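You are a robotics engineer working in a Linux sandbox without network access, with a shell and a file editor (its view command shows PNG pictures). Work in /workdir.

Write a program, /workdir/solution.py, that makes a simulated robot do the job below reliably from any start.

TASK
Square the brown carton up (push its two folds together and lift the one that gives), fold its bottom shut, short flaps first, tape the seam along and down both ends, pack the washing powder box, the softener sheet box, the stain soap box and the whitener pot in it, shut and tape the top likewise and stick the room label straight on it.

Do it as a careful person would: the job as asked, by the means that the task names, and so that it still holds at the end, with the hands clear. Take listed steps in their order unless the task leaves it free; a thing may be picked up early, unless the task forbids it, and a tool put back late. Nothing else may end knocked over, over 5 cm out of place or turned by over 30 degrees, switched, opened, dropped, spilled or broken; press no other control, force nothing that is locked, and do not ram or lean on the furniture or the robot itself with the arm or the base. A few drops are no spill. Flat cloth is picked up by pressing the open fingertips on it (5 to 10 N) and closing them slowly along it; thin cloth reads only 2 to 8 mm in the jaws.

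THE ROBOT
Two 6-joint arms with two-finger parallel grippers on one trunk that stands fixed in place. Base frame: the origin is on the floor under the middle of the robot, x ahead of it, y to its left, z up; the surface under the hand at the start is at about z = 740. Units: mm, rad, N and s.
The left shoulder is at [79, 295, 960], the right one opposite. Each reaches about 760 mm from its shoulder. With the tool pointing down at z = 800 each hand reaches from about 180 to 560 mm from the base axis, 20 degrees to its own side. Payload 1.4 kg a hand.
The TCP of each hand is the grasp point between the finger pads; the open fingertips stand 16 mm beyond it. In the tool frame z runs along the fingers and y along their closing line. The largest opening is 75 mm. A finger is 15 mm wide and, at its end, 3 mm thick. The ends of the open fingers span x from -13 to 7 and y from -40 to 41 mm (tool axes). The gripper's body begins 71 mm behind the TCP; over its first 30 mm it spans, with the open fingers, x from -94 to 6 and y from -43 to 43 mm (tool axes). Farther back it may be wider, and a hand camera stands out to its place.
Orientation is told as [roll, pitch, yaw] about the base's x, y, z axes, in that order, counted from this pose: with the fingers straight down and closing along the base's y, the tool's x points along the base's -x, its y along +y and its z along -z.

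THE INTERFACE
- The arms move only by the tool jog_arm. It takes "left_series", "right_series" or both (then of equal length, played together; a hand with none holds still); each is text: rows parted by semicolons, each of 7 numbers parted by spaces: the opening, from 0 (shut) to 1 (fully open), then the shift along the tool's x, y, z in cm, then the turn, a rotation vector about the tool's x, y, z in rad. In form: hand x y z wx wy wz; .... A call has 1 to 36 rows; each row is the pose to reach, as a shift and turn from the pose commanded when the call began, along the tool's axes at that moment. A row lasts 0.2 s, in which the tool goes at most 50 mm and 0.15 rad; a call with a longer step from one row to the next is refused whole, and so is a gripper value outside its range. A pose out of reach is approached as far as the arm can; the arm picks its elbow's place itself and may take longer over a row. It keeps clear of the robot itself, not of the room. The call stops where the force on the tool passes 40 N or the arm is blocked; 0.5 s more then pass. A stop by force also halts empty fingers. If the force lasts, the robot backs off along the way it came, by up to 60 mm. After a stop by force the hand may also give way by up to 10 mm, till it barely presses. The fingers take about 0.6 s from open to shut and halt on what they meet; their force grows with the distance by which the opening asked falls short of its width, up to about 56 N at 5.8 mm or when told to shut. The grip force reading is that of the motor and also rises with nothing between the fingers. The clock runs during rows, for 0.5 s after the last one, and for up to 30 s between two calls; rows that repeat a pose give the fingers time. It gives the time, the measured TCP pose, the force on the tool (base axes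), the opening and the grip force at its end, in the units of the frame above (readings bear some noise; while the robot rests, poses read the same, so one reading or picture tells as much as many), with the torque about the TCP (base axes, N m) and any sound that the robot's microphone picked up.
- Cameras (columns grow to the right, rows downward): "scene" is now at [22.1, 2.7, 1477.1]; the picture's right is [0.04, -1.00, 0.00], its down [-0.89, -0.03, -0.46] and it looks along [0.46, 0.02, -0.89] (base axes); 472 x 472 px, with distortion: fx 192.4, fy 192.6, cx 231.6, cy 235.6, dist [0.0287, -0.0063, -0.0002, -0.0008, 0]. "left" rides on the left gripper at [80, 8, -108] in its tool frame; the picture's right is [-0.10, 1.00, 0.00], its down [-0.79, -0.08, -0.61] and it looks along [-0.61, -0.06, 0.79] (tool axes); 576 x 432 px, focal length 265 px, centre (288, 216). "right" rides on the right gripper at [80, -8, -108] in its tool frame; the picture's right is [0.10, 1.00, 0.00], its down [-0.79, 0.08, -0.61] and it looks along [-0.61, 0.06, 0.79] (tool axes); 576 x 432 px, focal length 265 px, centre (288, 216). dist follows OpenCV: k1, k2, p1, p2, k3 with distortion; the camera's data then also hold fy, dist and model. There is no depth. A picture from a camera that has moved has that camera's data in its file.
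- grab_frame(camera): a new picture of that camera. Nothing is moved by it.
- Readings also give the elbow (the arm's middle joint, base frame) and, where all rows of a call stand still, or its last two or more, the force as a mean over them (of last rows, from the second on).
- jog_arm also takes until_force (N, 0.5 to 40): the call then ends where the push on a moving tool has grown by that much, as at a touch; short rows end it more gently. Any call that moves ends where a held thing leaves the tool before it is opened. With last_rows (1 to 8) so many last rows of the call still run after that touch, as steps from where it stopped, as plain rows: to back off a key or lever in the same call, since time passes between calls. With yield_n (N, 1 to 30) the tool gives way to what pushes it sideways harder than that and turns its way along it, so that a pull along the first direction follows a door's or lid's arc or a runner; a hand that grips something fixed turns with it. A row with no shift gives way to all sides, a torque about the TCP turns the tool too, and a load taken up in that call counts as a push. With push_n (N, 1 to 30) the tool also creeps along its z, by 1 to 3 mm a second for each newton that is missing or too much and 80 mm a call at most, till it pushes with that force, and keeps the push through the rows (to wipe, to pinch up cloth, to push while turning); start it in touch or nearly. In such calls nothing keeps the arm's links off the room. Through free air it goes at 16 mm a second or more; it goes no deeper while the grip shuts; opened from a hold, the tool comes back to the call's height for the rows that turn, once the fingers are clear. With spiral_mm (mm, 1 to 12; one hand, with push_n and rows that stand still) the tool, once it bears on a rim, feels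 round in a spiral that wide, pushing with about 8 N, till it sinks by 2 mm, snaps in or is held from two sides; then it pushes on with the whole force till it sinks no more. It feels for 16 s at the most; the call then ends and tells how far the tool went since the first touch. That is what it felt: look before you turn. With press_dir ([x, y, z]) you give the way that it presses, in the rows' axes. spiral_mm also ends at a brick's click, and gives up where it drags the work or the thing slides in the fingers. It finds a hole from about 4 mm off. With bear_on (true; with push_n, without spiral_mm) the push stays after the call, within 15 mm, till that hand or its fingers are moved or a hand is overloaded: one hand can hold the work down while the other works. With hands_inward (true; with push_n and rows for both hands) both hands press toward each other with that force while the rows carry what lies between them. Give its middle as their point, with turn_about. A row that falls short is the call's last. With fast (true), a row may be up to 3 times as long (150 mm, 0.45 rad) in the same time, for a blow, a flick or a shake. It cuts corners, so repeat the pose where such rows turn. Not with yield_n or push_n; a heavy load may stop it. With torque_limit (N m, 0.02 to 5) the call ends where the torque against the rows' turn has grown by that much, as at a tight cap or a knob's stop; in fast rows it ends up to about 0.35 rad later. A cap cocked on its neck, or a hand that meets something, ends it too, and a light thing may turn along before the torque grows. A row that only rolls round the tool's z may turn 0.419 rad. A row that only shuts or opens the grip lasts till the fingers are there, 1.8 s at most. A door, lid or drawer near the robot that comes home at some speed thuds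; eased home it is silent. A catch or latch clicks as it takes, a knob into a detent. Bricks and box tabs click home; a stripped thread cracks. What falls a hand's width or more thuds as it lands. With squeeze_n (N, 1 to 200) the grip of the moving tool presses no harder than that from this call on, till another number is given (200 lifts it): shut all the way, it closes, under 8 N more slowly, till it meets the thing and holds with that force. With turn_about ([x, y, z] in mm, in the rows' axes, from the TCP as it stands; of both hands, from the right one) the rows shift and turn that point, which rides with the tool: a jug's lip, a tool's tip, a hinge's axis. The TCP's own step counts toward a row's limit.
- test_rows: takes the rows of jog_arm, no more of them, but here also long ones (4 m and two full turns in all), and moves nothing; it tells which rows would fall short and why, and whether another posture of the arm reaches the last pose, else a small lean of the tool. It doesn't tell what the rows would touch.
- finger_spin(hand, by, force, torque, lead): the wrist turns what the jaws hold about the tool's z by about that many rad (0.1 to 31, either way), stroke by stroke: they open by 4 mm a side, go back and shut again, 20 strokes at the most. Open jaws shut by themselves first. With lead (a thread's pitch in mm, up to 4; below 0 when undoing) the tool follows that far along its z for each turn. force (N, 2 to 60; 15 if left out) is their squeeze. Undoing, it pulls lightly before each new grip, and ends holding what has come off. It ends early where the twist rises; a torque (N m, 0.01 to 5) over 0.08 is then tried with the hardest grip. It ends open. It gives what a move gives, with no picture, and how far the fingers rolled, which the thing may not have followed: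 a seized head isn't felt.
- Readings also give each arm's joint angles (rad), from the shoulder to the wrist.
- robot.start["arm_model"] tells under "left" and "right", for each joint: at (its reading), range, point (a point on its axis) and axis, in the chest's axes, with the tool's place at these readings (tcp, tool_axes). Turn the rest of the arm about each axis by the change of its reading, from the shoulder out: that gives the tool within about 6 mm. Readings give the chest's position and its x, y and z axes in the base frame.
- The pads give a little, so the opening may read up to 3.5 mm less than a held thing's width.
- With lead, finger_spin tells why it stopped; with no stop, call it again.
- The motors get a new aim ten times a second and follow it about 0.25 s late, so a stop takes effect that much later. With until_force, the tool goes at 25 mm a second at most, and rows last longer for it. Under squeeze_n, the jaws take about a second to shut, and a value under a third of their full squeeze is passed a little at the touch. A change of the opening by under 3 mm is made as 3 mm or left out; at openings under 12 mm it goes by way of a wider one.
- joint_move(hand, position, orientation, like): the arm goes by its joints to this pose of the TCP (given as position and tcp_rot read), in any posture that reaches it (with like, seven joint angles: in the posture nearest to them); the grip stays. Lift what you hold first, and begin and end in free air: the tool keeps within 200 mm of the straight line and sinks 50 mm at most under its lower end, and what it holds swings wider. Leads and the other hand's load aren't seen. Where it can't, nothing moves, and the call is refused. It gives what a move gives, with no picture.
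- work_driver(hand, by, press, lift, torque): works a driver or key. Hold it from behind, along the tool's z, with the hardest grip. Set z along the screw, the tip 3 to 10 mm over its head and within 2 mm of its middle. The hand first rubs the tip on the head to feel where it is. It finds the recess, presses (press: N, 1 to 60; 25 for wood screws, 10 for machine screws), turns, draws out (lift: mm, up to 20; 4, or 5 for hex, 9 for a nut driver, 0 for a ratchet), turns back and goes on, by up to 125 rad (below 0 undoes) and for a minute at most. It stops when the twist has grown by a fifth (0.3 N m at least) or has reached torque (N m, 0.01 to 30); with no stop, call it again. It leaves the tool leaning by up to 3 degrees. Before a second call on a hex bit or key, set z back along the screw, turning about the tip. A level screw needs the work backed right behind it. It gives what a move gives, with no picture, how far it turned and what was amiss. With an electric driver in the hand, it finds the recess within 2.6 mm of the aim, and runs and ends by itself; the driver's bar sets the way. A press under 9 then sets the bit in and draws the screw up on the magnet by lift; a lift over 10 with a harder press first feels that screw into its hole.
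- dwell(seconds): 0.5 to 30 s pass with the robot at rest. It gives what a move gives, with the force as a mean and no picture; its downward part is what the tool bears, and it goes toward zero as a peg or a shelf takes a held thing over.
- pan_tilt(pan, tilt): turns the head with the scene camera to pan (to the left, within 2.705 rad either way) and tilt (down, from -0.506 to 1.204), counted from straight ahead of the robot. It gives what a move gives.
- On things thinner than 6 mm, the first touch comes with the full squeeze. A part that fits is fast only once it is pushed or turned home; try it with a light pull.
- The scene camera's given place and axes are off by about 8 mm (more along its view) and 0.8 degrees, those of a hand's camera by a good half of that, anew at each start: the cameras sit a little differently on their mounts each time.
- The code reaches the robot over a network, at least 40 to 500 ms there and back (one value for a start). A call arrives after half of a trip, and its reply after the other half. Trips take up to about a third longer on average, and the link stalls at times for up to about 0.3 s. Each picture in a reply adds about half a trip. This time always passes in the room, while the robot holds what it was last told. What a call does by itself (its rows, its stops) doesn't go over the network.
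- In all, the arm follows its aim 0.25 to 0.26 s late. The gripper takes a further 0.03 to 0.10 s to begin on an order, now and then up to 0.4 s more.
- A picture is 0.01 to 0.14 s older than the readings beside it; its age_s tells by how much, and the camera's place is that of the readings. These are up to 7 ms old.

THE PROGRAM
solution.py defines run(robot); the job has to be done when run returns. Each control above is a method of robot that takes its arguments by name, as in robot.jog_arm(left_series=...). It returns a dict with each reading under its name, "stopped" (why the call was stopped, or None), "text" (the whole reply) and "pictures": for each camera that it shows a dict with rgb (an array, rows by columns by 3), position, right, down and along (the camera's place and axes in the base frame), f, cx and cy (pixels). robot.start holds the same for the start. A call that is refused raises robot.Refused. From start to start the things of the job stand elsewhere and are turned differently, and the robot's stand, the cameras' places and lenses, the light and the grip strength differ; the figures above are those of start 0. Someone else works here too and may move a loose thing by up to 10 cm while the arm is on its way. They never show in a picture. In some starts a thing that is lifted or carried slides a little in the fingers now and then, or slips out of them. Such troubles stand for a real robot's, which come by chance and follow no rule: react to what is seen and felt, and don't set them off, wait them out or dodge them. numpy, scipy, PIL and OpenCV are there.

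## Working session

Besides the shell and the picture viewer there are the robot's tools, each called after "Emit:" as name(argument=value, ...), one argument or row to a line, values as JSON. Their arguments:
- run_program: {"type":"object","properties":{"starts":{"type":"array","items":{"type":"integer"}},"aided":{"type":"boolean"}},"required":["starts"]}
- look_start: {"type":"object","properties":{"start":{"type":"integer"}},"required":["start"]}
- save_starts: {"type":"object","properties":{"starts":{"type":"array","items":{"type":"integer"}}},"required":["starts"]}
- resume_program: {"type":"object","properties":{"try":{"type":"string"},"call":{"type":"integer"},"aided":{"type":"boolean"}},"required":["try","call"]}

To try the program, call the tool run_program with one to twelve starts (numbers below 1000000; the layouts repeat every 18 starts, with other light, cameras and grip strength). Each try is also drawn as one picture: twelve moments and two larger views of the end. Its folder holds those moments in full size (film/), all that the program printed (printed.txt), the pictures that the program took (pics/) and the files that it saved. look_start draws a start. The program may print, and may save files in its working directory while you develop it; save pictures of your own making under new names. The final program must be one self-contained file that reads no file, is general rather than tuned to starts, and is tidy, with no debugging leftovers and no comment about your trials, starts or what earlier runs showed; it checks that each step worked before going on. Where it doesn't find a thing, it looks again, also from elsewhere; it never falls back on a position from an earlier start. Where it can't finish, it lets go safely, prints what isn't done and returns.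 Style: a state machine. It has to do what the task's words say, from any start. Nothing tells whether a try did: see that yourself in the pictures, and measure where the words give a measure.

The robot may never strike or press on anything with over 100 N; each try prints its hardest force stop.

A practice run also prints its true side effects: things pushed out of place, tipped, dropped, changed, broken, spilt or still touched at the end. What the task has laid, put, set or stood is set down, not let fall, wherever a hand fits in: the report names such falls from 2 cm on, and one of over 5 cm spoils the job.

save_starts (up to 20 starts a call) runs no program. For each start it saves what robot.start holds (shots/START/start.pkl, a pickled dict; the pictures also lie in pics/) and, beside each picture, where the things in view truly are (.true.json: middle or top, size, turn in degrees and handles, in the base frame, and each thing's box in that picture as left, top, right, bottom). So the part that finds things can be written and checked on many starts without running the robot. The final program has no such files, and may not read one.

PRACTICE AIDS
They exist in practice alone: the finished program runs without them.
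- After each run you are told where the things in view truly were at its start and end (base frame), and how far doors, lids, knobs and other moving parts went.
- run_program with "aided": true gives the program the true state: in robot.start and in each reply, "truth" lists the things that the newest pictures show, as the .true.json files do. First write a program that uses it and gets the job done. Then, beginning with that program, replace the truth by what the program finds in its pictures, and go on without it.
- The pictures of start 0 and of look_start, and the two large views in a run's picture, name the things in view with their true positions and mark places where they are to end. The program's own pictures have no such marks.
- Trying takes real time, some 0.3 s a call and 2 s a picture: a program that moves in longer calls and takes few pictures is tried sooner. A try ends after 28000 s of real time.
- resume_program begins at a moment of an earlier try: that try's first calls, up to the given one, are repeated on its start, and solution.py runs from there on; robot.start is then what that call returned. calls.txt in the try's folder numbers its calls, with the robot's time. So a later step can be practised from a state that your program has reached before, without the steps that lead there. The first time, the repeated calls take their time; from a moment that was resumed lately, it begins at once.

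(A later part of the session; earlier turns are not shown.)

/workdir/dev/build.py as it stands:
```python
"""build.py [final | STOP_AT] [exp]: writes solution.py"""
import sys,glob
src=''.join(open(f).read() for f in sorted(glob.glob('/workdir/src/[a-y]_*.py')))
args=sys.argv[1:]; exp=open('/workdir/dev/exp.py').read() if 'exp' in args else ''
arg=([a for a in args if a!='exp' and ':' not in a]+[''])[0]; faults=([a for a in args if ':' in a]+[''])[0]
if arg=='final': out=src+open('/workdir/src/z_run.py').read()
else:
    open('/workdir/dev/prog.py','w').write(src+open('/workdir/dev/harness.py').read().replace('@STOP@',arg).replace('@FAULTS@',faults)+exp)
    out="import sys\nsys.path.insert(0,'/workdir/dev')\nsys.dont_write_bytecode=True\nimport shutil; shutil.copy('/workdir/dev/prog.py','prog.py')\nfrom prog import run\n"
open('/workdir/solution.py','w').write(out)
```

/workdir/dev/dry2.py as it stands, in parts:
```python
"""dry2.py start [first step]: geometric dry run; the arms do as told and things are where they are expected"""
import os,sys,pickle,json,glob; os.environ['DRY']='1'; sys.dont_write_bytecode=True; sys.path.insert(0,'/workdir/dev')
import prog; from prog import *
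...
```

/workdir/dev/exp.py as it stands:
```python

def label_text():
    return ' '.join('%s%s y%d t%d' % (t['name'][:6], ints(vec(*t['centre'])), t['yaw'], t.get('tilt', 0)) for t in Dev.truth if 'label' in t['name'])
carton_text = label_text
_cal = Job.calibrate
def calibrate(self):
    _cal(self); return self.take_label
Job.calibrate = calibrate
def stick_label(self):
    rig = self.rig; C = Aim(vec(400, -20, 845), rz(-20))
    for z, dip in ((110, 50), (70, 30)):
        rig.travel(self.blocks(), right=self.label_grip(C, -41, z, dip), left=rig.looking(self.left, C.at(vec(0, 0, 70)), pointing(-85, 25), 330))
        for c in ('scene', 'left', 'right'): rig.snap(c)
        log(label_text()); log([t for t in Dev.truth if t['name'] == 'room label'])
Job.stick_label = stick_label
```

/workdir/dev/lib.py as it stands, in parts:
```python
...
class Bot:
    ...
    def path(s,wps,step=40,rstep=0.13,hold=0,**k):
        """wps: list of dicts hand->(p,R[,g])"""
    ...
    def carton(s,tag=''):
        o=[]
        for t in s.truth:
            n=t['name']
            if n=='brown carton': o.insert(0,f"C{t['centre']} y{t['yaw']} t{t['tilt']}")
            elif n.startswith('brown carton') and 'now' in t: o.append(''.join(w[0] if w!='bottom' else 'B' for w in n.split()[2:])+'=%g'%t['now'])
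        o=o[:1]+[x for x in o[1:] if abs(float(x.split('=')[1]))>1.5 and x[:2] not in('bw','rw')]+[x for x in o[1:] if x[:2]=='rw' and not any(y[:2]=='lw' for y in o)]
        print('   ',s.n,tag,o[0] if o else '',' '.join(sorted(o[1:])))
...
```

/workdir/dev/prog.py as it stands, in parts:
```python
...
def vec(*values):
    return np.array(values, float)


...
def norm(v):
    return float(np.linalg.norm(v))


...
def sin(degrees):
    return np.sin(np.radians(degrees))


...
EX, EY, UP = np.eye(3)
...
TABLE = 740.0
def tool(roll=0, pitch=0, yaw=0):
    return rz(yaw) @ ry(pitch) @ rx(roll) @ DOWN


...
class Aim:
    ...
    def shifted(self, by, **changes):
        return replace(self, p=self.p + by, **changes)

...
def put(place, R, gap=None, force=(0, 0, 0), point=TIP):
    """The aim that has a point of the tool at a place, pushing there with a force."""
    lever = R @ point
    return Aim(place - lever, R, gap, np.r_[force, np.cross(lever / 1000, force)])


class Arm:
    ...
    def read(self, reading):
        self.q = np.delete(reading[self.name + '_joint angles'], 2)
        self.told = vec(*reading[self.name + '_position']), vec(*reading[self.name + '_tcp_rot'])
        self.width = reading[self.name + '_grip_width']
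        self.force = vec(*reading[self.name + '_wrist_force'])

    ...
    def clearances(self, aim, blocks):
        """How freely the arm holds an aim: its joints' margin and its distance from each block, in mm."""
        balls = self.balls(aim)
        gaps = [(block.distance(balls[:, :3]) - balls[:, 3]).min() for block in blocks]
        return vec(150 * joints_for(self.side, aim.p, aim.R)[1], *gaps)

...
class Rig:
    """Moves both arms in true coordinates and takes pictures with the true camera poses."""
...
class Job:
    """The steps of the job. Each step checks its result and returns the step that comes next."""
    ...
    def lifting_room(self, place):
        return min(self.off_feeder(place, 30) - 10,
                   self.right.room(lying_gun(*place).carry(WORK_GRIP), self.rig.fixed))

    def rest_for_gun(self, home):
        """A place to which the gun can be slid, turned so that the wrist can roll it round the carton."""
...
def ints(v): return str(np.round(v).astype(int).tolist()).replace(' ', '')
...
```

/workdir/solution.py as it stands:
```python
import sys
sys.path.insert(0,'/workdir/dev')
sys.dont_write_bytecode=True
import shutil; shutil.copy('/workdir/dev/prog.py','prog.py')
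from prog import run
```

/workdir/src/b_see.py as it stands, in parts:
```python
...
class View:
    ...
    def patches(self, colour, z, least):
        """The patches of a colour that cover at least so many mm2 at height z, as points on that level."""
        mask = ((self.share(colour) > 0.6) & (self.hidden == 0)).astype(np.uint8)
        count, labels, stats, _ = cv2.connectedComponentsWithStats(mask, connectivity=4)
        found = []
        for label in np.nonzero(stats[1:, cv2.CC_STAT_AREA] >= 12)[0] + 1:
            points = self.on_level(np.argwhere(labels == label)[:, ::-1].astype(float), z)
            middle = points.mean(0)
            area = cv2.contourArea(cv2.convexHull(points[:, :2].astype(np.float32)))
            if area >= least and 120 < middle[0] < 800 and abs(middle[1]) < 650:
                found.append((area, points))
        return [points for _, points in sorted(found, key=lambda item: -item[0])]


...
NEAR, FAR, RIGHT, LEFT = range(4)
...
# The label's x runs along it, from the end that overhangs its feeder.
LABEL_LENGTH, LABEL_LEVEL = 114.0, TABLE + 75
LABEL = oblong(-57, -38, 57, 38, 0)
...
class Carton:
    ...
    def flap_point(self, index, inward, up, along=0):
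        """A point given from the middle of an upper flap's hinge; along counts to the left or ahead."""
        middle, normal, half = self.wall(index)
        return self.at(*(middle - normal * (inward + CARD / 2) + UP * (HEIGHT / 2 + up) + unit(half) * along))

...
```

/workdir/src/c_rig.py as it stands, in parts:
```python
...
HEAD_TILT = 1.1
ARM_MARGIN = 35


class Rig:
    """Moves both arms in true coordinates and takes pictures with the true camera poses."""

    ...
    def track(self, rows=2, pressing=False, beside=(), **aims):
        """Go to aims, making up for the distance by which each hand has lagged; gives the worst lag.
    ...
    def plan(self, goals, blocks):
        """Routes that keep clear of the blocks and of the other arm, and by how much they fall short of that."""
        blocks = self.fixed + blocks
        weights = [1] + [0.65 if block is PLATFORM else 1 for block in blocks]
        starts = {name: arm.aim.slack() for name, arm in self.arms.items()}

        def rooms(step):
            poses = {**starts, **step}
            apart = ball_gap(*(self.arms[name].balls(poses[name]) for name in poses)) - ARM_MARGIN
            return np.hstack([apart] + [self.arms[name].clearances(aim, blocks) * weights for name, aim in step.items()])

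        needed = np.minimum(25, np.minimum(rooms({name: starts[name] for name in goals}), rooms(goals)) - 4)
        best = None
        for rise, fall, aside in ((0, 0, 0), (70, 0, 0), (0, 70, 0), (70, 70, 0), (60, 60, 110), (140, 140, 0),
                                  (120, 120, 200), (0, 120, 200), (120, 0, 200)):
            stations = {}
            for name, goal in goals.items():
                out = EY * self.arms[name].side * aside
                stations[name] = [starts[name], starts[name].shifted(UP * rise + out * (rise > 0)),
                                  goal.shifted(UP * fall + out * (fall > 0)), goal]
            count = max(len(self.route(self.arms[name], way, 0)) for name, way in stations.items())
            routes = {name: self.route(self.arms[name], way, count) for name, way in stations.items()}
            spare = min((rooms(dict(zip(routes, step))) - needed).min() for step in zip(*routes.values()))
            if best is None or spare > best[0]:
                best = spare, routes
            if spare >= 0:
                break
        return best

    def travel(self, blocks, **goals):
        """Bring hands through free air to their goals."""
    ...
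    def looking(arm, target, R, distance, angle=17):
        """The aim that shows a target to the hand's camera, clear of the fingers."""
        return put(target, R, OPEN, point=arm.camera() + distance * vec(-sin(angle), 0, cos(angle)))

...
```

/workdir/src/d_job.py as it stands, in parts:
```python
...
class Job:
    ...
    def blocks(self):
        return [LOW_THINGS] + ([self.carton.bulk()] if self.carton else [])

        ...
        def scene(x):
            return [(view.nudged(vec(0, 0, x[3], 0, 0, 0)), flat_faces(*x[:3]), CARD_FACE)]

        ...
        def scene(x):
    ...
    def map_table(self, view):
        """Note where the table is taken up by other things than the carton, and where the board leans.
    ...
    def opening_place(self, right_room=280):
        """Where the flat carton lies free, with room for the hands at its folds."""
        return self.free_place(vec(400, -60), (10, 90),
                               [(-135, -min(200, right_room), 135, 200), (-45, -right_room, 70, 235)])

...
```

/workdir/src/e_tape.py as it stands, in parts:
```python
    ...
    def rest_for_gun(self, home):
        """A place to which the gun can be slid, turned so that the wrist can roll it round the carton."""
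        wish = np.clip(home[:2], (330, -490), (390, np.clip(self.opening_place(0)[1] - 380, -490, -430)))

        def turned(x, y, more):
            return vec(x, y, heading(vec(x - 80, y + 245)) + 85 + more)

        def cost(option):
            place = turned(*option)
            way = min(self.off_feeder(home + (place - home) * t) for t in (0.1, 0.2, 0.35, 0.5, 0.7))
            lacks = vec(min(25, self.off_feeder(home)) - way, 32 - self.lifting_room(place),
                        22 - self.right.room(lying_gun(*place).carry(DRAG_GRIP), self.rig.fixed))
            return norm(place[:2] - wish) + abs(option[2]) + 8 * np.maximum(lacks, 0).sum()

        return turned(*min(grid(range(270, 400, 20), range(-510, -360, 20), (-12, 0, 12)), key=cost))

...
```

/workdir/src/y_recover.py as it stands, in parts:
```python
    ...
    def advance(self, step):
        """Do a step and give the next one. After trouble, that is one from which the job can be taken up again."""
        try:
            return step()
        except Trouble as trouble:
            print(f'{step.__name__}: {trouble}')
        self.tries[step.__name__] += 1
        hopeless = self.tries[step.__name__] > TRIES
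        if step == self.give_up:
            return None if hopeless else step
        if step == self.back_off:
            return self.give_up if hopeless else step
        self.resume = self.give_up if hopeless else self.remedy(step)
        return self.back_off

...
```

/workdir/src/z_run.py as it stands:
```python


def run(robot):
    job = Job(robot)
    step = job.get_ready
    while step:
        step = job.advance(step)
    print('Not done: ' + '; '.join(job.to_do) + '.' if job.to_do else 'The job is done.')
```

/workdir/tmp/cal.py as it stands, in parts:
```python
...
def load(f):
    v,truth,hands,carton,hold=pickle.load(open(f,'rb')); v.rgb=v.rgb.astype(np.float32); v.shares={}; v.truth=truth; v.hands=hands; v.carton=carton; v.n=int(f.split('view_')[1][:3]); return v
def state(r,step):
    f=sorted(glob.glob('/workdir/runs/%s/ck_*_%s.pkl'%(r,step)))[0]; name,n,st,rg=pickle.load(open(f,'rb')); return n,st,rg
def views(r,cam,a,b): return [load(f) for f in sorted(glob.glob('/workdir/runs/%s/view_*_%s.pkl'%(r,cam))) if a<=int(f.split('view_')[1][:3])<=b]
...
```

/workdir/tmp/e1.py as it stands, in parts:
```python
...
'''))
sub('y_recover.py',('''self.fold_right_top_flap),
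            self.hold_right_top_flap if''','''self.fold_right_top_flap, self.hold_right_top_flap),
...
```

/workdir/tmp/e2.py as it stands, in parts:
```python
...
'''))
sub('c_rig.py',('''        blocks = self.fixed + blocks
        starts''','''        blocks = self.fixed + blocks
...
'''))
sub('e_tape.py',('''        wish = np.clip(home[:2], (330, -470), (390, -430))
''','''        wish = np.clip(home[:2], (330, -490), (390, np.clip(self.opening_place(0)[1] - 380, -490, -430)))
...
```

```bash
cd /workdir && cat tmp/why.py; cat > tmp/why.py <<'EOF'
_plan2=Rig.plan
def plan2(s,goals,blocks):
    r=_plan2(s,goals,blocks)
    if r[0]<-4:
        B=s.fixed+blocks
        for h,route in r[1].items():
            a=s.arms[h]; print('   why',h,'start',ints(a.aim.p),ints(a.clearances(a.aim,B)),'goal',ints(goals[h].p),ints(a.clearances(goals[h],B)))
            for x in route[::2]: print('      ',ints(x.p),ints(a.clearances(x,B)))
    return r
Rig.plan=plan2
EOF
for s in 0 1 2 3 4 5 6 12; do (WHY=1 STOP_AT=hold_far_flap FROM=pick_good python dev/dry2.py $s 2>&1 | grep -A14 "why" | grep -v "get_ready" | cut -c1-150 > tmp/why_$s.txt) & done; wait; tail -n 45 tmp/why_*.txt
```

```text
# appended to the dry run: explains a failed plan
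_tr=Rig.travel
def travel(s,blocks,**goals):
    sp,routes=s.plan(goals,blocks)
    if sp<-8 and len(goals)==1:
        for h,way in routes.items():
            arm=s.arms[h]; o=s.arms['left' if h=='right' else 'right']
            for a in [arm.aim]+way:
                B=arm.balls(a); print(ints(a.p),'ik%.2f'%joints_for(arm.side,a.p,a.R)[1],[int((b.distance(B[:,:3])-B[:,3]).min()) for b in s.fixed+blocks],int(ball_gap(B,o.balls(o.aim))))
    _tr(s,blocks,**goals)
Rig.travel=travel
==> tmp/why_0.txt <==

==> tmp/why_1.txt <==

==> tmp/why_12.txt <==
   why left start [557,277,846] [28,100,276,36,-1,168] goal [388,-1,1024] [41,139,172,256,157,57]
       [553,264,855] [29,102,271,37,7,151]
       [543,238,873] [30,106,261,49,23,118]
       [532,211,892] [32,109,250,64,38,93]
       [519,184,910] [33,113,240,82,55,79]
       [504,157,928] [34,117,230,101,71,66]
       [487,129,945] [35,121,221,123,88,41]
       [469,102,961] [36,125,212,147,106,17]
       [449,75,977] [38,129,204,172,124,24]
       [429,49,993] [39,132,195,199,135,35]
       [409,24,1008] [40,136,184,227,145,45]
       [388,-1,1024] [41,139,172,256,157,57]

==> tmp/why_2.txt <==

==> tmp/why_3.txt <==

==> tmp/why_4.txt <==

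==> tmp/why_5.txt <==
   why left start [526,287,846] [60,116,270,56,-1,162] goal [388,-1,1024] [41,139,172,256,157,57]
       [528,287,860] [52,116,270,63,14,164]
       [528,287,890] [35,117,270,79,43,173]
       [525,283,917] [20,118,268,95,70,180]
       [518,254,929] [23,120,258,99,79,154]
       [508,224,941] [25,122,248,109,88,133]
       [497,194,952] [27,124,239,122,98,105]
       [484,164,964] [29,127,229,138,108,76]
       [469,133,975] [31,129,220,155,120,49]
       [453,103,986] [34,131,211,174,132,36]
       [436,72,996] [36,134,202,196,141,46]
       [418,43,1007] [38,136,191,219,146,46]
       [398,14,1018] [40,138,179,243,153,53]
    plan stow_good:2119 ['left'] spare -23
   why left start [695,268,843] [27,84,295,24,-3,197] goal [379,3,1011] [53,143,171,260,157,57]
       [694,283,850] [20,83,298,39,4,199]
       [691,311,864] [10,80,304,67,18,205]
       [684,338,878] [3,78,310,94,32,210]
       [675,365,892] [0,75,316,121,46,216]
       [667,347,908] [1,81,311,104,61,214]
       [657,312,925] [3,89,300,71,77,209]
       [643,279,942] [8,98,289,47,92,206]
       [626,248,959] [15,105,278,45,108,204]
       [605,219,975] [24,112,267,64,123,176]
       [581,193,990] [36,120,256,92,137,150]
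       [555,171,1005] [49,126,246,121,151,130]
       [527,152,1019] [59,133,236,152,164,116]
       [498,137,1031] [56,139,228,182,177,109]
       [468,125,1043] [53,145,221,212,188,107]

==> tmp/why_6.txt <==
```

```bash
cd /workdir && cat > tmp/e4.py <<'EOF'
import sys; sys.path.insert(0,'/workdir/dev'); from ed import *
sub('c_rig.py',('''        weights = [1] + [0.65''','''        weights = [2] + [0.65'''),
('''        for rise, fall, aside in ((0, 0, 0), (70, 0, 0), (0, 70, 0), (70, 70, 0), (60, 60, 110), (140, 140, 0),
                                  (120, 120, 200), (0, 120, 200), (120, 0, 200)):
''','''        for rise, fall, aside, back in DETOURS:
'''),
('''                out = EY * self.arms[name].side * aside
''','''                out = vec(-back, self.arms[name].side * aside, 0)
'''),
('''ARM_MARGIN = 35
''','''ARM_MARGIN = 35
# Ways round things: so high over the start, so high over the goal, and there so far aside and back.
DETOURS = ((0, 0, 0, 0), (70, 0, 0, 0), (0, 70, 0, 0), (70, 70, 0, 0), (60, 60, 110, 0), (140, 140, 0, 0),
           (110, 0, 0, 90), (0, 110, 0, 90), (120, 120, 200, 0), (0, 120, 200, 0), (120, 0, 200, 0))
'''))
EOF
python tmp/e4.py; python dev/build.py; for s in 0 1 2 3 4 5 6 12; do python dev/dry2.py $s 2>&1 | grep "plan\|TODO\|: \|Error" | sed 's/get_ready@.*end@/end@/' | tr -s ' ' | tr '\n' ';' | cut -c1-600 & done > tmp/after.txt; wait; echo; cat tmp/after.txt; cat > tmp/gr.py <<'EOF'
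import sys; sys.path.insert(0,'/workdir/tmp'); from cal import *
for r in sorted(glob.glob('/workdir/runs/133_*')):
    r=r.split('/')[-1]; j=Job.__new__(Job); j.marked=False; out=[]
    for step in ('place_flat','slide_gun_aside'):
        n,st,rg=state(r,step); m=j.marked; j.__dict__.update(st); j.marked=m; j.rig=Rig.__new__(Rig); j.rig.__dict__.update(rg); j.left,j.right=rg['left'],rg['right']
        j.map_table(views(r,'scene',0,n)[-1])
    n2,s2,_=state(r,'open_carton'); rest=j.rest_for_gun(s2['gun_home'])
    print(r,'home',ints(s2['gun_home']),'old rest',ints(s2['gun_rest']),'new',ints(rest),'room %d'%j.lifting_room(rest),'left-only goal',j.opening_place(0),'was',ints(s2['flat']))
EOF
python tmp/gr.py
```

```text
end@610 clock 1160 real 67 TODO 0;
end@615 clock 1183 real 68 TODO 0;
end@614 clock 1180 real 68 TODO 0;
end@613 clock 1173 real 68 TODO 0;
end@613 clock 1174 real 69 TODO 0;
end@612 clock 1169 real 69 TODO 0;
end@612 clock 1187 real 69 TODO 0;
end@614 clock 1182 real 70 TODO 0;
133_start36 home [314,-388,-16] old rest [330,-430,60] new [310,-450,55] room 39 left-only goal [410. -70.] was [414,-20,1]
133_start37 home [437,-483,3] old rest [390,-470,49] new [390,-490,47] room 64 left-only goal [410. -90.] was [414,-74,-1]
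133_start38 home [379,-473,15] old rest [390,-470,49] new [370,-490,45] room 64 left-only goal [ 400. -120.] was [415,-75,2]
133_start39 home [389,-369,-11] old rest [390,-430,66] new [390,-490,59] room 31 left-only goal [ 400. -110.] was [415,-49,0]
133_start41 home [450,-427,21] old rest [390,-430,54] new [390,-450,52] room 74 left-only goal [410. -60.] was [410,-40,0]
133_start43 home [420,-399,-4] old rest [390,-430,54] new [390,-490,47] room 33 left-only goal [ 390. -110.] was [394,-51,0]
133_start45 home [319,-376,1] old rest [290,-410,59] new [310,-490,26] room 32 left-only goal [390. -60.] was [408,17,1]
133_start47 home [401,-407,23] old rest [390,-430,66] new [390,-450,64] room 44 left-only goal [400. -60.] was [392,-22,2]
133_start48 home [332,-373,-2] old rest [330,-430,60] new [330,-430,60] room 37 left-only goal [400. -60.] was [392,-19,1]
133_start49 home [391,-402,9] old rest [390,-430,54] new [390,-470,61] room 36 left-only goal [ 400. -100.] was [393,-57,0]
133_start51 home [397,-387,9] old rest [390,-430,54] new [390,-430,54] room 37 left-only goal [400. -60.] was [398,-29,0]
133_start52 home [470,-429,11] old rest [390,-430,54] new [390,-490,47] room 91 left-only goal [ 410. -110.] was [405,-54,-2]
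```

```bash
cd /workdir && python - <<'EOF'
import sys; sys.path.insert(0,'/workdir/dev'); from ed import *
sub('e_tape.py',('''(330, -490), (390, np.clip(self.opening_place(0)[1] - 380, -490, -430)))''','''(330, -470), (390, np.clip(self.opening_place(0)[1] - 365, -470, -430)))'''))
EOF
python dev/build.py; python tmp/gr.py | cut -c5-75; sed -n 1,72p src/e_tape.py
```

```text
start36 home [314,-388,-16] old rest [330,-430,60] new [330,-430,60] ro
start37 home [437,-483,3] old rest [390,-470,49] new [390,-470,49] room
start38 home [379,-473,15] old rest [390,-470,49] new [370,-470,47] roo
start39 home [389,-369,-11] old rest [390,-430,66] new [390,-470,61] ro
start41 home [450,-427,21] old rest [390,-430,54] new [390,-430,54] roo
start43 home [420,-399,-4] old rest [390,-430,54] new [390,-470,49] roo
start45 home [319,-376,1] old rest [290,-410,59] new [290,-410,59] room
start47 home [401,-407,23] old rest [390,-430,66] new [390,-430,66] roo
start48 home [332,-373,-2] old rest [330,-430,60] new [330,-430,60] roo
start49 home [391,-402,9] old rest [390,-430,54] new [390,-470,61] room
start51 home [397,-387,9] old rest [390,-430,54] new [390,-430,54] room
start52 home [470,-429,11] old rest [390,-430,54] new [390,-470,49] roo

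    # ------------------------------------------------------------ the tape gun

    def see_gun(self, views, guess, spread):
        fit = fit_outlines(lambda x: gun_scene(views, lying_gun(*x)), guess, spread,
                           (5, 3, 3) if views[0].from_above else (30, 20, 12, 8, 5, 3))
        return fit.x if fit.good(0.2, 18) else None

    def spot_gun(self, view):
        """Where the gun lies on its side in a picture: x, y and yaw, or None."""
        guesses = []
        for points in view.patches(ORANGE, GUN_LEVEL + 24, 3000)[:3]:
            hub = (points.min(0) + points.max(0)) / 2
            guesses += [np.r_[(hub - rz(yaw) @ HUB)[:2] + (x, y), yaw]
                        for x, y, yaw in grid((-20, 0, 20), (-20, 0, 20), range(-180, 180, 10))]
        if not guesses:
            return None
        return self.see_gun([view], best_overlap(lambda x: gun_scene([view], lying_gun(*x))[:1], guesses), (15, 15, 8))

    def find_gun(self):
        self.park('right')
        return self.search('tape gun', self.spot_gun, self.right, ((380, -400), (480, -300), (330, -280)))

    def grip_gun(self, place, grip):
        """Close the right hand on the gun's handle; gives where the gun lies."""
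        rig = self.rig
        above = lying_gun(*place).carry(grip).shifted(75 * UP, gap=OPEN)
        rig.travel(self.blocks(), right=above)
        place = self.see_gun([rig.snap('right')], place, (15, 15, 6))
        if place is None:
            raise Trouble('the tape gun is not where it was')
        aim = replace(lying_gun(*place).carry(grip), gap=60)
        rig.move(pace=25, hold=0, right=aim.shifted(25 * UP))
        rig.follow(2, right=[aim])
        rig.move(rows=4, right=replace(self.right.aim, gap=PINCH))
        if not 18 < self.right.width < 27:
            raise Trouble('the right hand missed the handle')
        return place

    def let_go_of_gun(self):
        self.right.carry()
        self.hold = None
        aim = replace(self.right.now(), gap=60)
        self.rig.move(rows=3, hold=0, right=aim)
        self.rig.move(pace=25, right=aim.shifted(100 * UP))

    def drag_gun(self, place, goal):
        """Slide and turn the gun on the table."""
        place = self.grip_gun(place, DRAG_GRIP)
        if self.gun_home is None:
            self.gun_home = place
        grip = lying_gun(*place).inverse().carry(replace(self.right.now(), gap=PINCH))
        way = [lying_gun(*(place + (goal - place) * t)).carry(grip) for t in np.linspace(0, 1, 9)[1:]]
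        self.rig.move(pace=20, hold=0, right=way)
        self.rig.follow(2, right=way[-1:])
        self.let_go_of_gun()

    def see_hold(self, lifted=True):
        """Find how the gun sits in the right hand: how deep while it lies flat, how it has turned when lifted."""
        view, hand = self.rig.snap('right'), self.right.now()
        before = self.hold if lifted else WORK_GRIP.inverse()

        def slid(x):
            turn = from_rotvec(np.radians(x[3:]))
            return before.carry(Aim(HANDLE - turn @ HANDLE + x[:3], turn))

        fit = fit_outlines(lambda x: gun_scene([view], hand.carry(slid(x))), np.zeros(6),
                           (4, 1, 0.7, 1, 2.5, 2) if lifted else (10, 1, 6, 1, 0.4, 2), (45, 30, 20, 12, 8, 5, 3))
        if not fit.good(0.3, 15):
            raise Trouble('the gun sits badly in the hand')
        self.hold = hold = slid(fit.x)
        self.right.carry(hold.p + GUN_POINTS @ hold.R.T, GUN_WEIGHT, hold.at(20 * EX), hold.at(ROLLER))
```

```bash
cd /workdir && sed -n 133,320p src/e_tape.py
```

```text
        rig.move(pace=20, hold=0, right=aim.shifted(20 * UP))
        rig.move(rows=4, right=replace(aim, load=np.r_[-5 * UP, 0, 0, 0]))
        self.let_go_of_gun()
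        return self.after_taping

    def taping(self):
        return 'taping its top' if self.packed else 'taping its bottom'

    def after_taping(self):
        if self.taping() in self.to_do:
            return self.take_gun
        return self.return_gun if self.packed else self.tip_over

    def return_gun(self):
        """Slide the gun back to its place, or as near to it as the feeder and the robot leave room."""
        def cost(by):
            place = self.gun_home + by
            lacks = vec(24 - self.off_feeder(place),
                        22 - self.right.room(lying_gun(*place).carry(DRAG_GRIP), self.rig.fixed))
            return norm(by) + 4 * np.maximum(lacks, 0).sum()

        self.drag_gun(self.find_gun(), self.gun_home + min(grid(range(-18, 19, 6), (-8, 0, 8), (-8, 0, 8)), key=cost))
        return self.take_label

    # ------------------------------------------------------------ taping

    def roller_at(self, place, push=np.zeros(3), tilt=None):
        """The gun with its roller's axis at a place given from the middle of the seam."""
        carton, (x, _, z) = self.carton, place
        if tilt is None:
            tilt = np.interp(x, (-124, -100, 50, 110, 124), (36, 39, 70, 76, 82)) + max(0, -z) / 10 * (x > 0)
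        R, push = carton.R @ ry(tilt) @ rx(90), carton.R @ push
        lever = R @ (ROLLER - HANDLE)
        self.give = np.cross(np.cross(lever, push), lever) / 1000 / GRIP_STIFFNESS
        return put(carton.at(*(place + LID * UP + self.roller_shift)) + self.give, R @ self.hold.R.T, PINCH, push,
                   self.hold.at(ROLLER))

    def roller_now(self):
        place = self.right.now().at(self.hold.at(ROLLER)) - self.give
        return (place - self.carton.centre) @ self.carton.R - LID * UP - self.roller_shift

    def steer(self, place, push=np.zeros(3), tilt=None, rows=2):
        """One step with the gun, while the left hand takes up its push along the seam."""
        beside, rips = dict(left=self.brace(-0.8 * push[0])) if self.brace else {}, self.rig.heard['rip']
        self.rig.track(rows, True, beside, right=self.roller_at(place, push, tilt))
        self.check_gun()
        now = self.roller_now()
        if self.rig.heard['rip'] > rips:
            self.laid = now
        return now

    def hover(self, *places):
        """Take the roller through the air."""
        for place in places:
            now = self.steer(vec(*place))
        for _ in range(2):
            if norm(now - places[-1]) > 5:
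                now = self.steer(vec(*places[-1]))

    def press_on(self, place, inward):
        self.steer(place, 2.5 * inward)
        self.laid = self.steer(place, TAPE_PRESS * inward, rows=3)
        return self.laid

    def ease(self, back):
        """Take the load off the roller where it is."""
        self.right.extra = np.zeros(3)
        return self.steer(self.roller_now() + 3 * back, rows=5)

    def roll(self, end, inward):
        """Roll tape on up to the end.

        The tape is heard as it goes down; where it is not, the roller is off the seam. Where it tears, a new piece
        is begun, which does not matter at the very start.
        """
        way, sidesteps = np.cross(EY, inward), [10, -20, 30, -40]
        left = (end - self.roller_now()) @ way
        for _ in range(40):
            left = max(0, left - (22 if left > 45 else 11))
            stuck = self.laid
            now = self.steer(end - left * way, TAPE_PRESS * inward + 1.2 * way)
            torn = self.rig.heard.pop('snap', 0) and min(now[2], stuck[2]) > -45
            if (now - end) @ inward > 25:
                return now
            if torn or (now - self.laid) @ way > 29:
                if not sidesteps:
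                    raise Trouble('the tape does not stick')
                left = (end - stuck) @ way
                self.ease(-way)
                self.roller_shift[1] += sidesteps.pop(0) * (not torn)
                self.hover(end - left * way - 7 * inward)
                self.press_on(end - left * way, inward)
            elif (now - end) @ way > -4:
                return now
        raise Trouble('the roller does not get on')

    def sight_past_gun(self):
        view, gun = self.rig.snap('scene'), self.right.now().carry(self.hold)
        view.hide([gun.p + GUN_POINTS @ gun.R.T], 3)
        carton, fit = self.see_carton([view], self.carton, (8, 2, 1, 0.01))
        if fit.good(0.4):
            self.carton = carton

    def astride(self, z, gap=38, down=0, ahead=0):
        """The left fingers on both long flaps at the near end. Low down, the camera has to clear the robot."""
        carton = self.carton
        x, turn, dip = (-68, 35, 58) if self.packed else (-78, 0, 52)
        return put(carton.at(x, 0, LID + z), pointing(carton.yaw - turn, dip), gap / cos(turn),
                   carton.R @ vec(ahead, 0, -down))

    def behind(self, z, down=0, ahead=0):
        """The left fingers on the seam at the far end."""
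        carton = self.carton
        return put(carton.at(70, 0, LID + z), pointing(carton.yaw - 75, 50), CLOSED, carton.R @ vec(ahead, 0, -down))

    def tape_far_end(self):
        """Hold the long flaps shut and roll tape up the far end."""
        rig, self.roller_shift, self.brace = self.rig, np.zeros(3), None
        rig.travel(self.blocks(), right=self.roller_at(vec(70, 0, 75)))
        self.see_hold()
        rig.travel(self.blocks(), left=self.astride(80, 60))
        rig.follow(1, left=[self.astride(*station) for station in ((45, 60), (30, 56, 4), (15, 44, 9), (0, 38, 15))],
                   pressing=True)
        self.carton = replace(self.carton, upper=(90, 90, 90, 90))
        rig.move(hold=0, right=[self.roller_at(vec(END + 24, 0, 30), tilt=74), self.roller_at(vec(END + 24, 0, -20))])
        depth = 48 if self.packed else 54
        self.hover((END + 18, 0, 4 - depth), (END + 10, 0, 4 - depth))
        rig.heard.clear()
        self.brace = lambda ahead: self.astride(0, 38, 15, ahead)
        self.press_on(vec(END, 0, -depth), -EX)
        self.roller_shift[0] += np.clip(self.roll(vec(END, 0, -13), -EX)[0] - END, -15, 15)
        self.ease(-UP)
        self.brace = None
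        return self.tape_seam

    def tape_seam(self):
        """Roll the tape along the seam, while the left hand changes over to behind the gun."""
        rig = self.rig
        self.hover((END + 5, 0, 2), (END, 0, 18), (100, 0, 19))
        self.roller_shift[2] += np.clip(self.press_on(vec(100, 0, 12), -UP)[2] - 12, -15, 15)
        self.roll(vec(78 if self.packed else 50, 0, 12), -UP)
        rig.move(rows=3, left=[self.astride(0), self.astride(35)])
        rig.move(left=self.astride(45).shifted(190 * EY))
        self.stand_back('left')
        self.roller_shift[2] += self.roll(vec(-66, 0, 12), -UP)[2] - 12
        self.sight_past_gun()
        rig.travel(self.blocks(), left=self.behind(50))
        rig.follow(1, left=[self.behind(15), self.behind(0, 15)], pressing=True)
        now = self.roll(vec(-98, 0, 12), -UP)
        self.roller_shift[2] += np.clip(now[2] - 12, -6, 6)
        return self.tape_near_end

    def tape_near_end(self):
        """Roll the tape down the near end, and tip the gun forward to cut it."""
        rig = self.rig
        if self.ease(EX)[2] > 0:
            self.hover((-END + 8, 0, 18), (-END - 8, 0, 8), (-END - 9, 0, -28))
        else:
            self.hover((-END - 9, 0, -28))
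        self.brace = lambda ahead: self.behind(0, 15, ahead)
        self.press_on(vec(-END, 0, -30), EX)
        self.roll(vec(-END, 0, -38), EX)
        low = -50 if self.packed else -54
        for z, tilt in ((-46, 36), (low, 36), *((low, tilt) for tilt in range(39, 75, 5))):
            self.steer(vec(-END, 0, z), TAPE_PRESS * EX, tilt)
            if rig.heard['snap']:
                break
        self.right.extra = np.zeros(3)
        self.steer(vec(-END - 3, 0, -50), tilt=tilt, rows=4)
        self.brace = None
        rig.move(hold=0, right=[self.roller_at(vec(-END - 18, 0, -40), tilt=60),
                                self.roller_at(vec(-END - 18, 0, 45), tilt=65)])
        rig.move(left=[self.behind(0), self.behind(60)])
        self.stand_back('left')
        if not rig.heard['snap']:
            raise Trouble('the tape was not cut')
        self.finish(self.taping())
        return self.lay_gun_down
```

View /workdir/runs/133_start52/film.png

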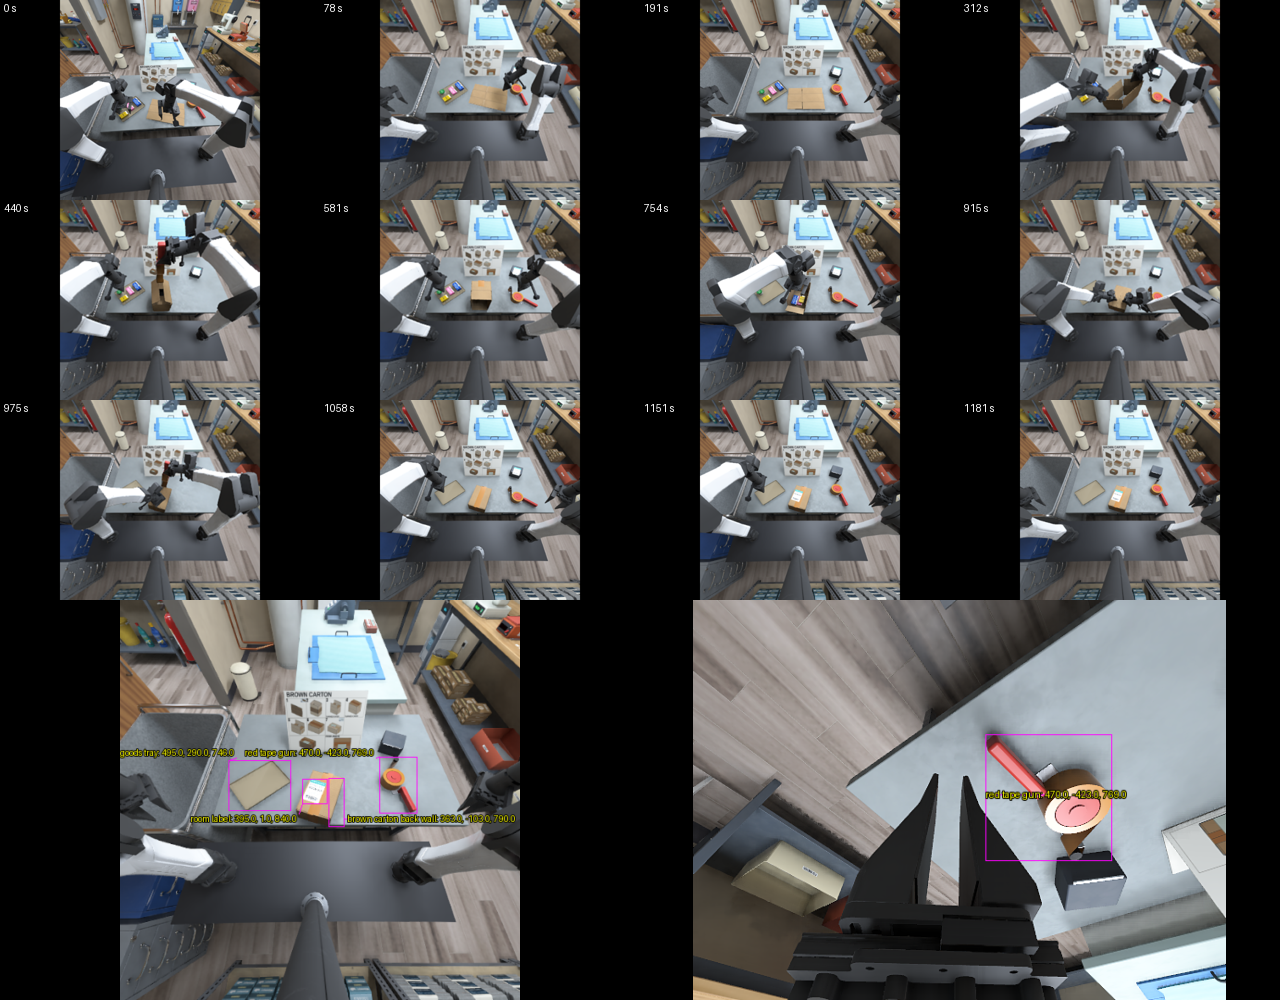

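```bash
cd /workdir && ls runs/133_start52/film | tr '\n' ' '; cat > tmp/ends.py <<'EOF'
import sys,glob,json,cv2,numpy as np
ims=[]
for r in sorted(glob.glob('/workdir/runs/%s_start*'%sys.argv[1])):
    f=sorted(glob.glob(r+'/pics/*scene.png'),key=lambda s:int(s.split('/')[-1].split('_')[0]))[-1]
    im=cv2.imread(f); c=cv2.resize(im[190:280,190:280],None,fx=3.5,fy=3.5,interpolation=cv2.INTER_CUBIC)
    cv2.putText(c,r.split('start')[1],(4,16),0,.55,(0,0,255),2); ims.append(c)
while len(ims)%4: ims.append(ims[0]*0)
cv2.imwrite('/workdir/tmp/o.png',np.vstack([np.hstack(ims[i:i+4]) for i in range(0,len(ims),4)]))
EOF
python tmp/ends.py 133
```

```text
00_0s.png 01_78s.png 02_191s.png 03_312s.png 04_440s.png 05_581s.png 06_754s.png 07_915s.png 08_975s.png 09_1058s.png 10_1151s.png 11_1181s.png 
```

View /workdir/tmp/o.png

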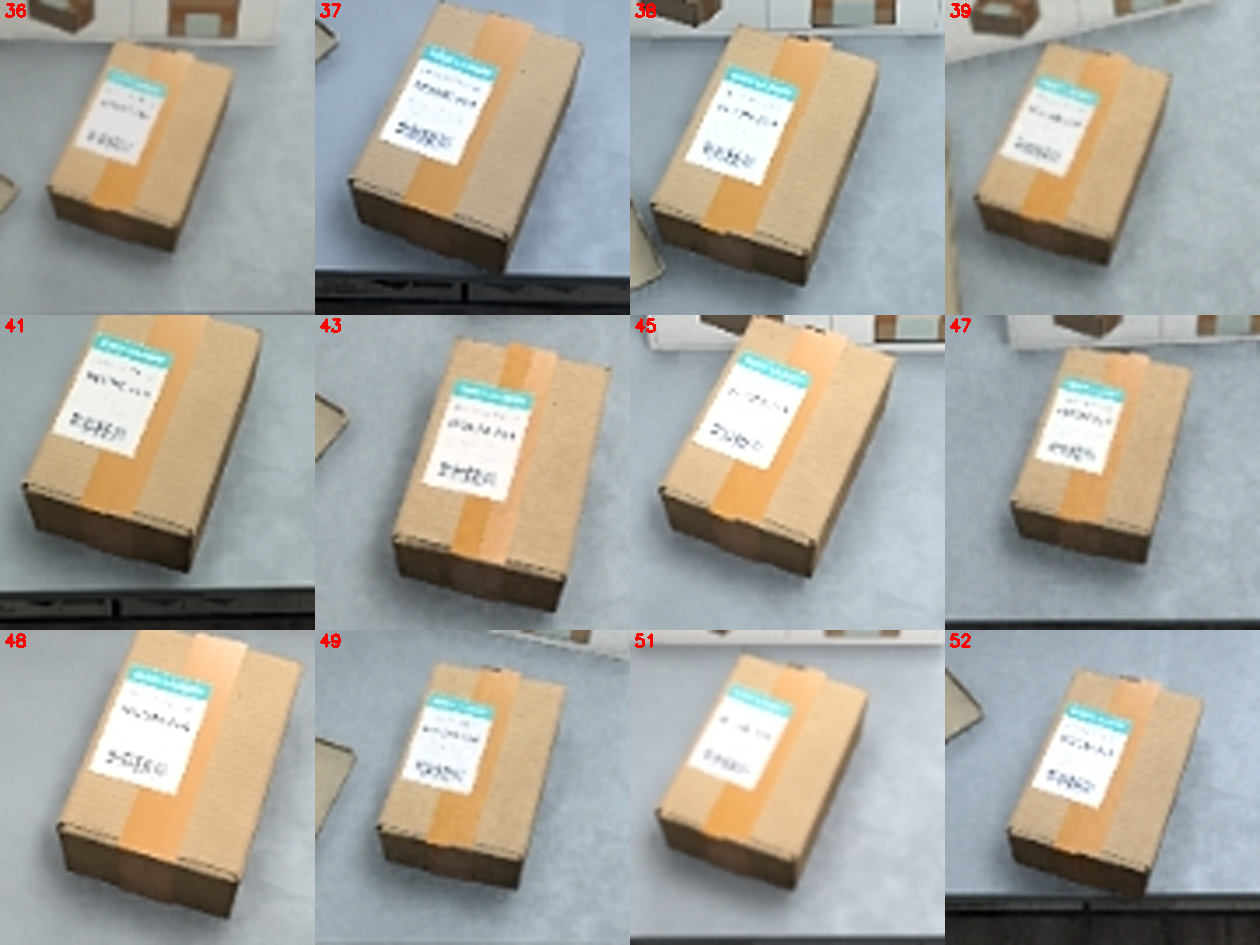

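```bash
cd /workdir && cat > tmp/tray.py <<'EOF'
import sys; sys.path.insert(0,'/workdir/tmp'); from cal import *
for r in sorted(glob.glob('/workdir/runs/%s_start*'%sys.argv[1])):
    marks=[(int(m.split('@')[1]),m.split('@')[0]) for m in open(r+'/marks.txt').read().split()]; last={}; out=[]
    for f in sorted(glob.glob(r+'/view_*.pkl')):
        n=int(f.split('view_')[1][:3]); truth=pickle.load(open(f,'rb'))[1]
        for t in truth or []:
            k=t['name']
            if k in ('goods tray','label feeder'):
                c=vec(*t['centre'][:2])
                if k in last and norm(c-last[k][1])>2.5: out.append('%s %s %d-%d %s'%(k[:5],ints(c-last[k][1]),last[k][0],n,'>'.join(s for i,(m,s) in enumerate(marks) if m<n and (i+1==len(marks) or marks[i+1][0]>last[k][0]))))
                last[k]=(n,c)
    print(r[-2:],out)
EOF
python tmp/tray.py 133
```

```text
36 ['goods [0,6] 98-106 place_flat']
37 []
38 ['goods [-1,12] 100-108 place_flat', 'goods [-1,4] 444-494 hold_far_flap>fold_short_top_flaps']
39 ['goods [-1,14] 221-229 place_flat', 'goods [-1,3] 229-238 open_carton>back_off>survey', 'goods [-4,5] 239-247 place_flat', 'goods [-1,4] 267-276 open_carton>back_off>survey']
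41 []
43 ['goods [0,6] 107-115 place_flat']
45 []
47 []
48 []
49 []
51 []
52 ['goods [-2,25] 94-102 place_flat']
```

```bash
cd /workdir && python dev/build.py final && awk 'length>120{print FILENAME":"FNR": "$0}' src/*.py; python - <<'EOF'
import ast,re,collections
s=open('/workdir/solution.py').read(); t=ast.parse(s)
words=collections.Counter(re.findall(r'[A-Za-z_]\w*',s))
names=set()
for n in ast.walk(t):
    if isinstance(n,(ast.FunctionDef,ast.ClassDef)): names.add(n.name)
    elif isinstance(n,ast.Name) and isinstance(n.ctx,ast.Store): names.add(n.id)
    elif isinstance(n,ast.Attribute) and isinstance(n.ctx,ast.Store): names.add(n.attr)
    elif isinstance(n,ast.alias): names.add(n.asname or n.name)
print('once:',[n for n in names if words[n]==1])
for f in ast.walk(t):
    if isinstance(f,ast.FunctionDef):
        st={n.id for n in ast.walk(f) if isinstance(n,ast.Name) and isinstance(n.ctx,ast.Store)}|{a.arg for a in f.args.args}
        ld={n.id for n in ast.walk(f) if isinstance(n,ast.Name) and isinstance(n.ctx,ast.Load)}
        if st-ld-{'_','self'}: print(f.name,st-ld-{'_','self'})
stores={n.attr for n in ast.walk(t) if isinstance(n,ast.Attribute) and isinstance(n.ctx,ast.Store)}; loads={n.attr for n in ast.walk(t) if isinstance(n,ast.Attribute) and isinstance(n.ctx,ast.Load)}
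print('attr never read',stores-loads)
EOF
sed -n 1,85p src/b_see.py; sed -n 213,216p src/b_see.py
```

```text
src/c_rig.py:145:                 lag = self.track(rows, pressing, beside, **{name: aim.shifted(drift) for name, aim in zip(aims, targets)})
src/c_rig.py:179:             return np.hstack([apart] + [self.arms[name].clearances(aim, blocks) * weights for name, aim in step.items()])
src/d_job.py:80:                 rig.travel(self.blocks(), **{arm.name: rig.looking(arm, vec(x, y, TABLE), tool(0, -22, -30 * arm.side), 400)})
src/d_job.py:567:             return put(self.carton.flap_point(RIGHT, -up * sin(roll), up, along), self.carton.R @ tool(roll, pitch), gap)
once: ['LABEL_LENGTH', 'run']
patches {'count'}
attr never read set()

# ---------------------------------------------------------------- pictures

# Colours are log(red / green) and log(blue / green), counted from the table's grey.
BROWN, RED, ORANGE = (0.21, -0.28), (0.78, -0.06), (0.56, -0.51)
BLUE, PINK, YELLOW, GREEN, TEAL = (-0.4, 0.5), (0.45, 0.25), (0.17, -1.3), (-0.75, -0.52), (-0.3, 0.0)
CARD_FACE, PRINTED, PAPER = 'lit card', 'lit, with white print', 'paper'


class View:
    """A picture with its camera; hidden marks the pixels in which the robot sees itself."""

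    def __init__(self, picture):
        self.rgb = picture['rgb'].astype(np.float32)
        self.position = vec(*picture['position'])
        self.axes = np.column_stack([picture['right'], picture['down'], picture['along']])
        self.focal = vec(picture['f'], picture.get('fy', picture['f']))
        self.middle = vec(picture['cx'], picture['cy'])
        self.dist = vec(*picture.get('dist', np.zeros(5)))
        self.from_above = self.position[2] > 1400
        self.hidden = np.zeros(self.rgb.shape[:2], np.uint8)
        self.white = np.full(3, 150.0)
        self.shares = {}

    def posed(self, position, axes):
        view = copy.copy(self)
        view.position, view.axes = position, axes
        return view

    def nudged(self, by):
        """With the camera shifted (mm) and turned (mrad) along its own axes."""
        return self.posed(self.position + self.axes @ by[:3], self.axes @ from_rotvec(by[3:] / 1000))

    def depth(self, points):
        return (points - self.position) @ self.axes[:, 2]

    def project(self, points):
        local = (np.atleast_2d(points) - self.position) @ self.axes
        x, y = (local[:, :2] / np.maximum(local[:, 2:], 5)).T
        if self.dist.any():
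            k1, k2, p1, p2, _ = self.dist
            r2 = np.minimum(x * x + y * y, 4)
            gain = 1 + k1 * r2 + k2 * r2 * r2
            x, y = (x * gain + 2 * p1 * x * y + p2 * (r2 + 2 * x * x),
                    y * gain + p1 * (r2 + 2 * y * y) + 2 * p2 * x * y)
        return self.middle + self.focal * np.column_stack([x, y])

    def on_level(self, pixels, z):
        """Where the rays through these pixels meet the height z."""
        flat = ((np.atleast_2d(pixels) - self.middle) / self.focal).reshape(-1, 1, 2)
        flat = cv2.undistortPoints(flat, np.eye(3), self.dist).reshape(-1, 2)
        rays = np.column_stack([flat, np.ones(len(flat))]) @ self.axes.T
        return self.position + rays * (z - self.position[2]) / np.minimum(rays[:, 2:], -1e-3)

    def paint(self, faces):
        mask = np.zeros(self.hidden.shape, np.uint8)
        for face in faces:
            cv2.fillConvexPoly(mask, np.round(self.project(face) * 8).astype(np.int32), 1, shift=3)
        return mask

    def hide(self, solids, margin):
        for points in solids:
            points = points[self.depth(points) > 15]
            if len(points) > 2:
                cv2.fillConvexPoly(self.hidden, cv2.convexHull(self.project(points).astype(np.int32)), 1)
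        self.hidden = cv2.dilate(self.hidden, np.ones((2 * margin + 1,) * 2, np.uint8))

    def sample(self, image, pixels, outside=0.0):
        return map_coordinates(image, [pixels[..., 1], pixels[..., 0]], order=1, cval=outside, output=np.float32)

    def sees(self, points):
        return (self.sample(self.hidden, self.project(points), 1) < 0.01) & (self.depth(points) > 15)

    def table_colours(self):
        points = grid(range(230, 700, 10), range(-450, 450, 10), [TABLE])
        pixels = self.project(points[self.sees(points)]).astype(int)
        return self.rgb[pixels[:, 1], pixels[:, 0]]

    def chroma(self):
        logs = np.log(self.rgb / self.white.astype(np.float32) + 0.05)
        return logs[..., ::2] - logs[..., 1:2]

    def brightness(self):
        return (self.rgb / self.white.astype(np.float32)).mean(2)

        x = x + step * spread
    return Fit(x, int((np.abs(misses(x)) < 1.6).sum()), sum(e.expected for e in edges))
```

```bash
cd /workdir && grep -n "LABEL_LENGTH" src/*.py dev/*.py | grep -v "^dev/prog" ; cat > tmp/e5.py <<'EOF'
import sys; sys.path.insert(0,'/workdir/dev'); from ed import *
sub('c_rig.py',('''                lag = self.track(rows, pressing, beside, **{name: aim.shifted(drift) for name, aim in zip(aims, targets)})
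''','''                shifted = {name: aim.shifted(drift) for name, aim in zip(aims, targets)}
                lag = self.track(rows, pressing, beside, **shifted)
'''),
('''            return np.hstack([apart] + [self.arms[name].clearances(aim, blocks) * weights for name, aim in step.items()])
''','''            return np.hstack([apart] + [self.arms[name].clearances(step[name], blocks) * weights for name in step])
'''))
sub('d_job.py',('''                rig.travel(self.blocks(), **{arm.name: rig.looking(arm, vec(x, y, TABLE), tool(0, -22, -30 * arm.side), 400)})
''','''                aim = rig.looking(arm, vec(x, y, TABLE), tool(0, -22, -30 * arm.side), 400)
                rig.travel(self.blocks(), **{arm.name: aim})
'''),
('''            return put(self.carton.flap_point(RIGHT, -up * sin(roll), up, along), self.carton.R @ tool(roll, pitch), gap)
''','''            place = self.carton.flap_point(RIGHT, -up * sin(roll), up, along)
            return put(place, self.carton.R @ tool(roll, pitch), gap)
'''))
sub('b_see.py',('LABEL_LENGTH, LABEL_LEVEL = 114.0, TABLE + 75','LABEL_LEVEL = TABLE + 75'),('count, labels, stats, _ = cv2.connectedComponentsWithStats(mask','_, labels, stats, _ = cv2.connectedComponentsWithStats(mask'))
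sub('y_recover.py',('''        except Trouble as trouble:
''','''        except (Trouble, ValueError, cv2.error) as trouble:
'''))
EOF
python tmp/e5.py && python dev/build.py && python dev/dry2.py 4 2>&1 | tail -1 | tail -c 120 && python dev/build.py final && python -c "
import ast; ast.parse(open('/workdir/solution.py').read())" && awk 'length>120' solution.py | wc -l && wc solution.py && grep -n "open(\|import " solution.py
```

```text
src/b_see.py:293:LABEL_LENGTH, LABEL_LEVEL = 114.0, TABLE + 75
@542 after_taping@548 return_gun@548 take_label@559 stick_label@573 press_label@594 end@615 clock 1183 real 13   TODO 0
0
  2382  13413 114746 solution.py
5:import copy
6:import itertools
7:from collections import Counter
8:from contextlib import suppress
9:from dataclasses import dataclass, field, replace
11:import cv2
12:import numpy as np
13:from scipy.ndimage import gaussian_filter1d, map_coordinates
```

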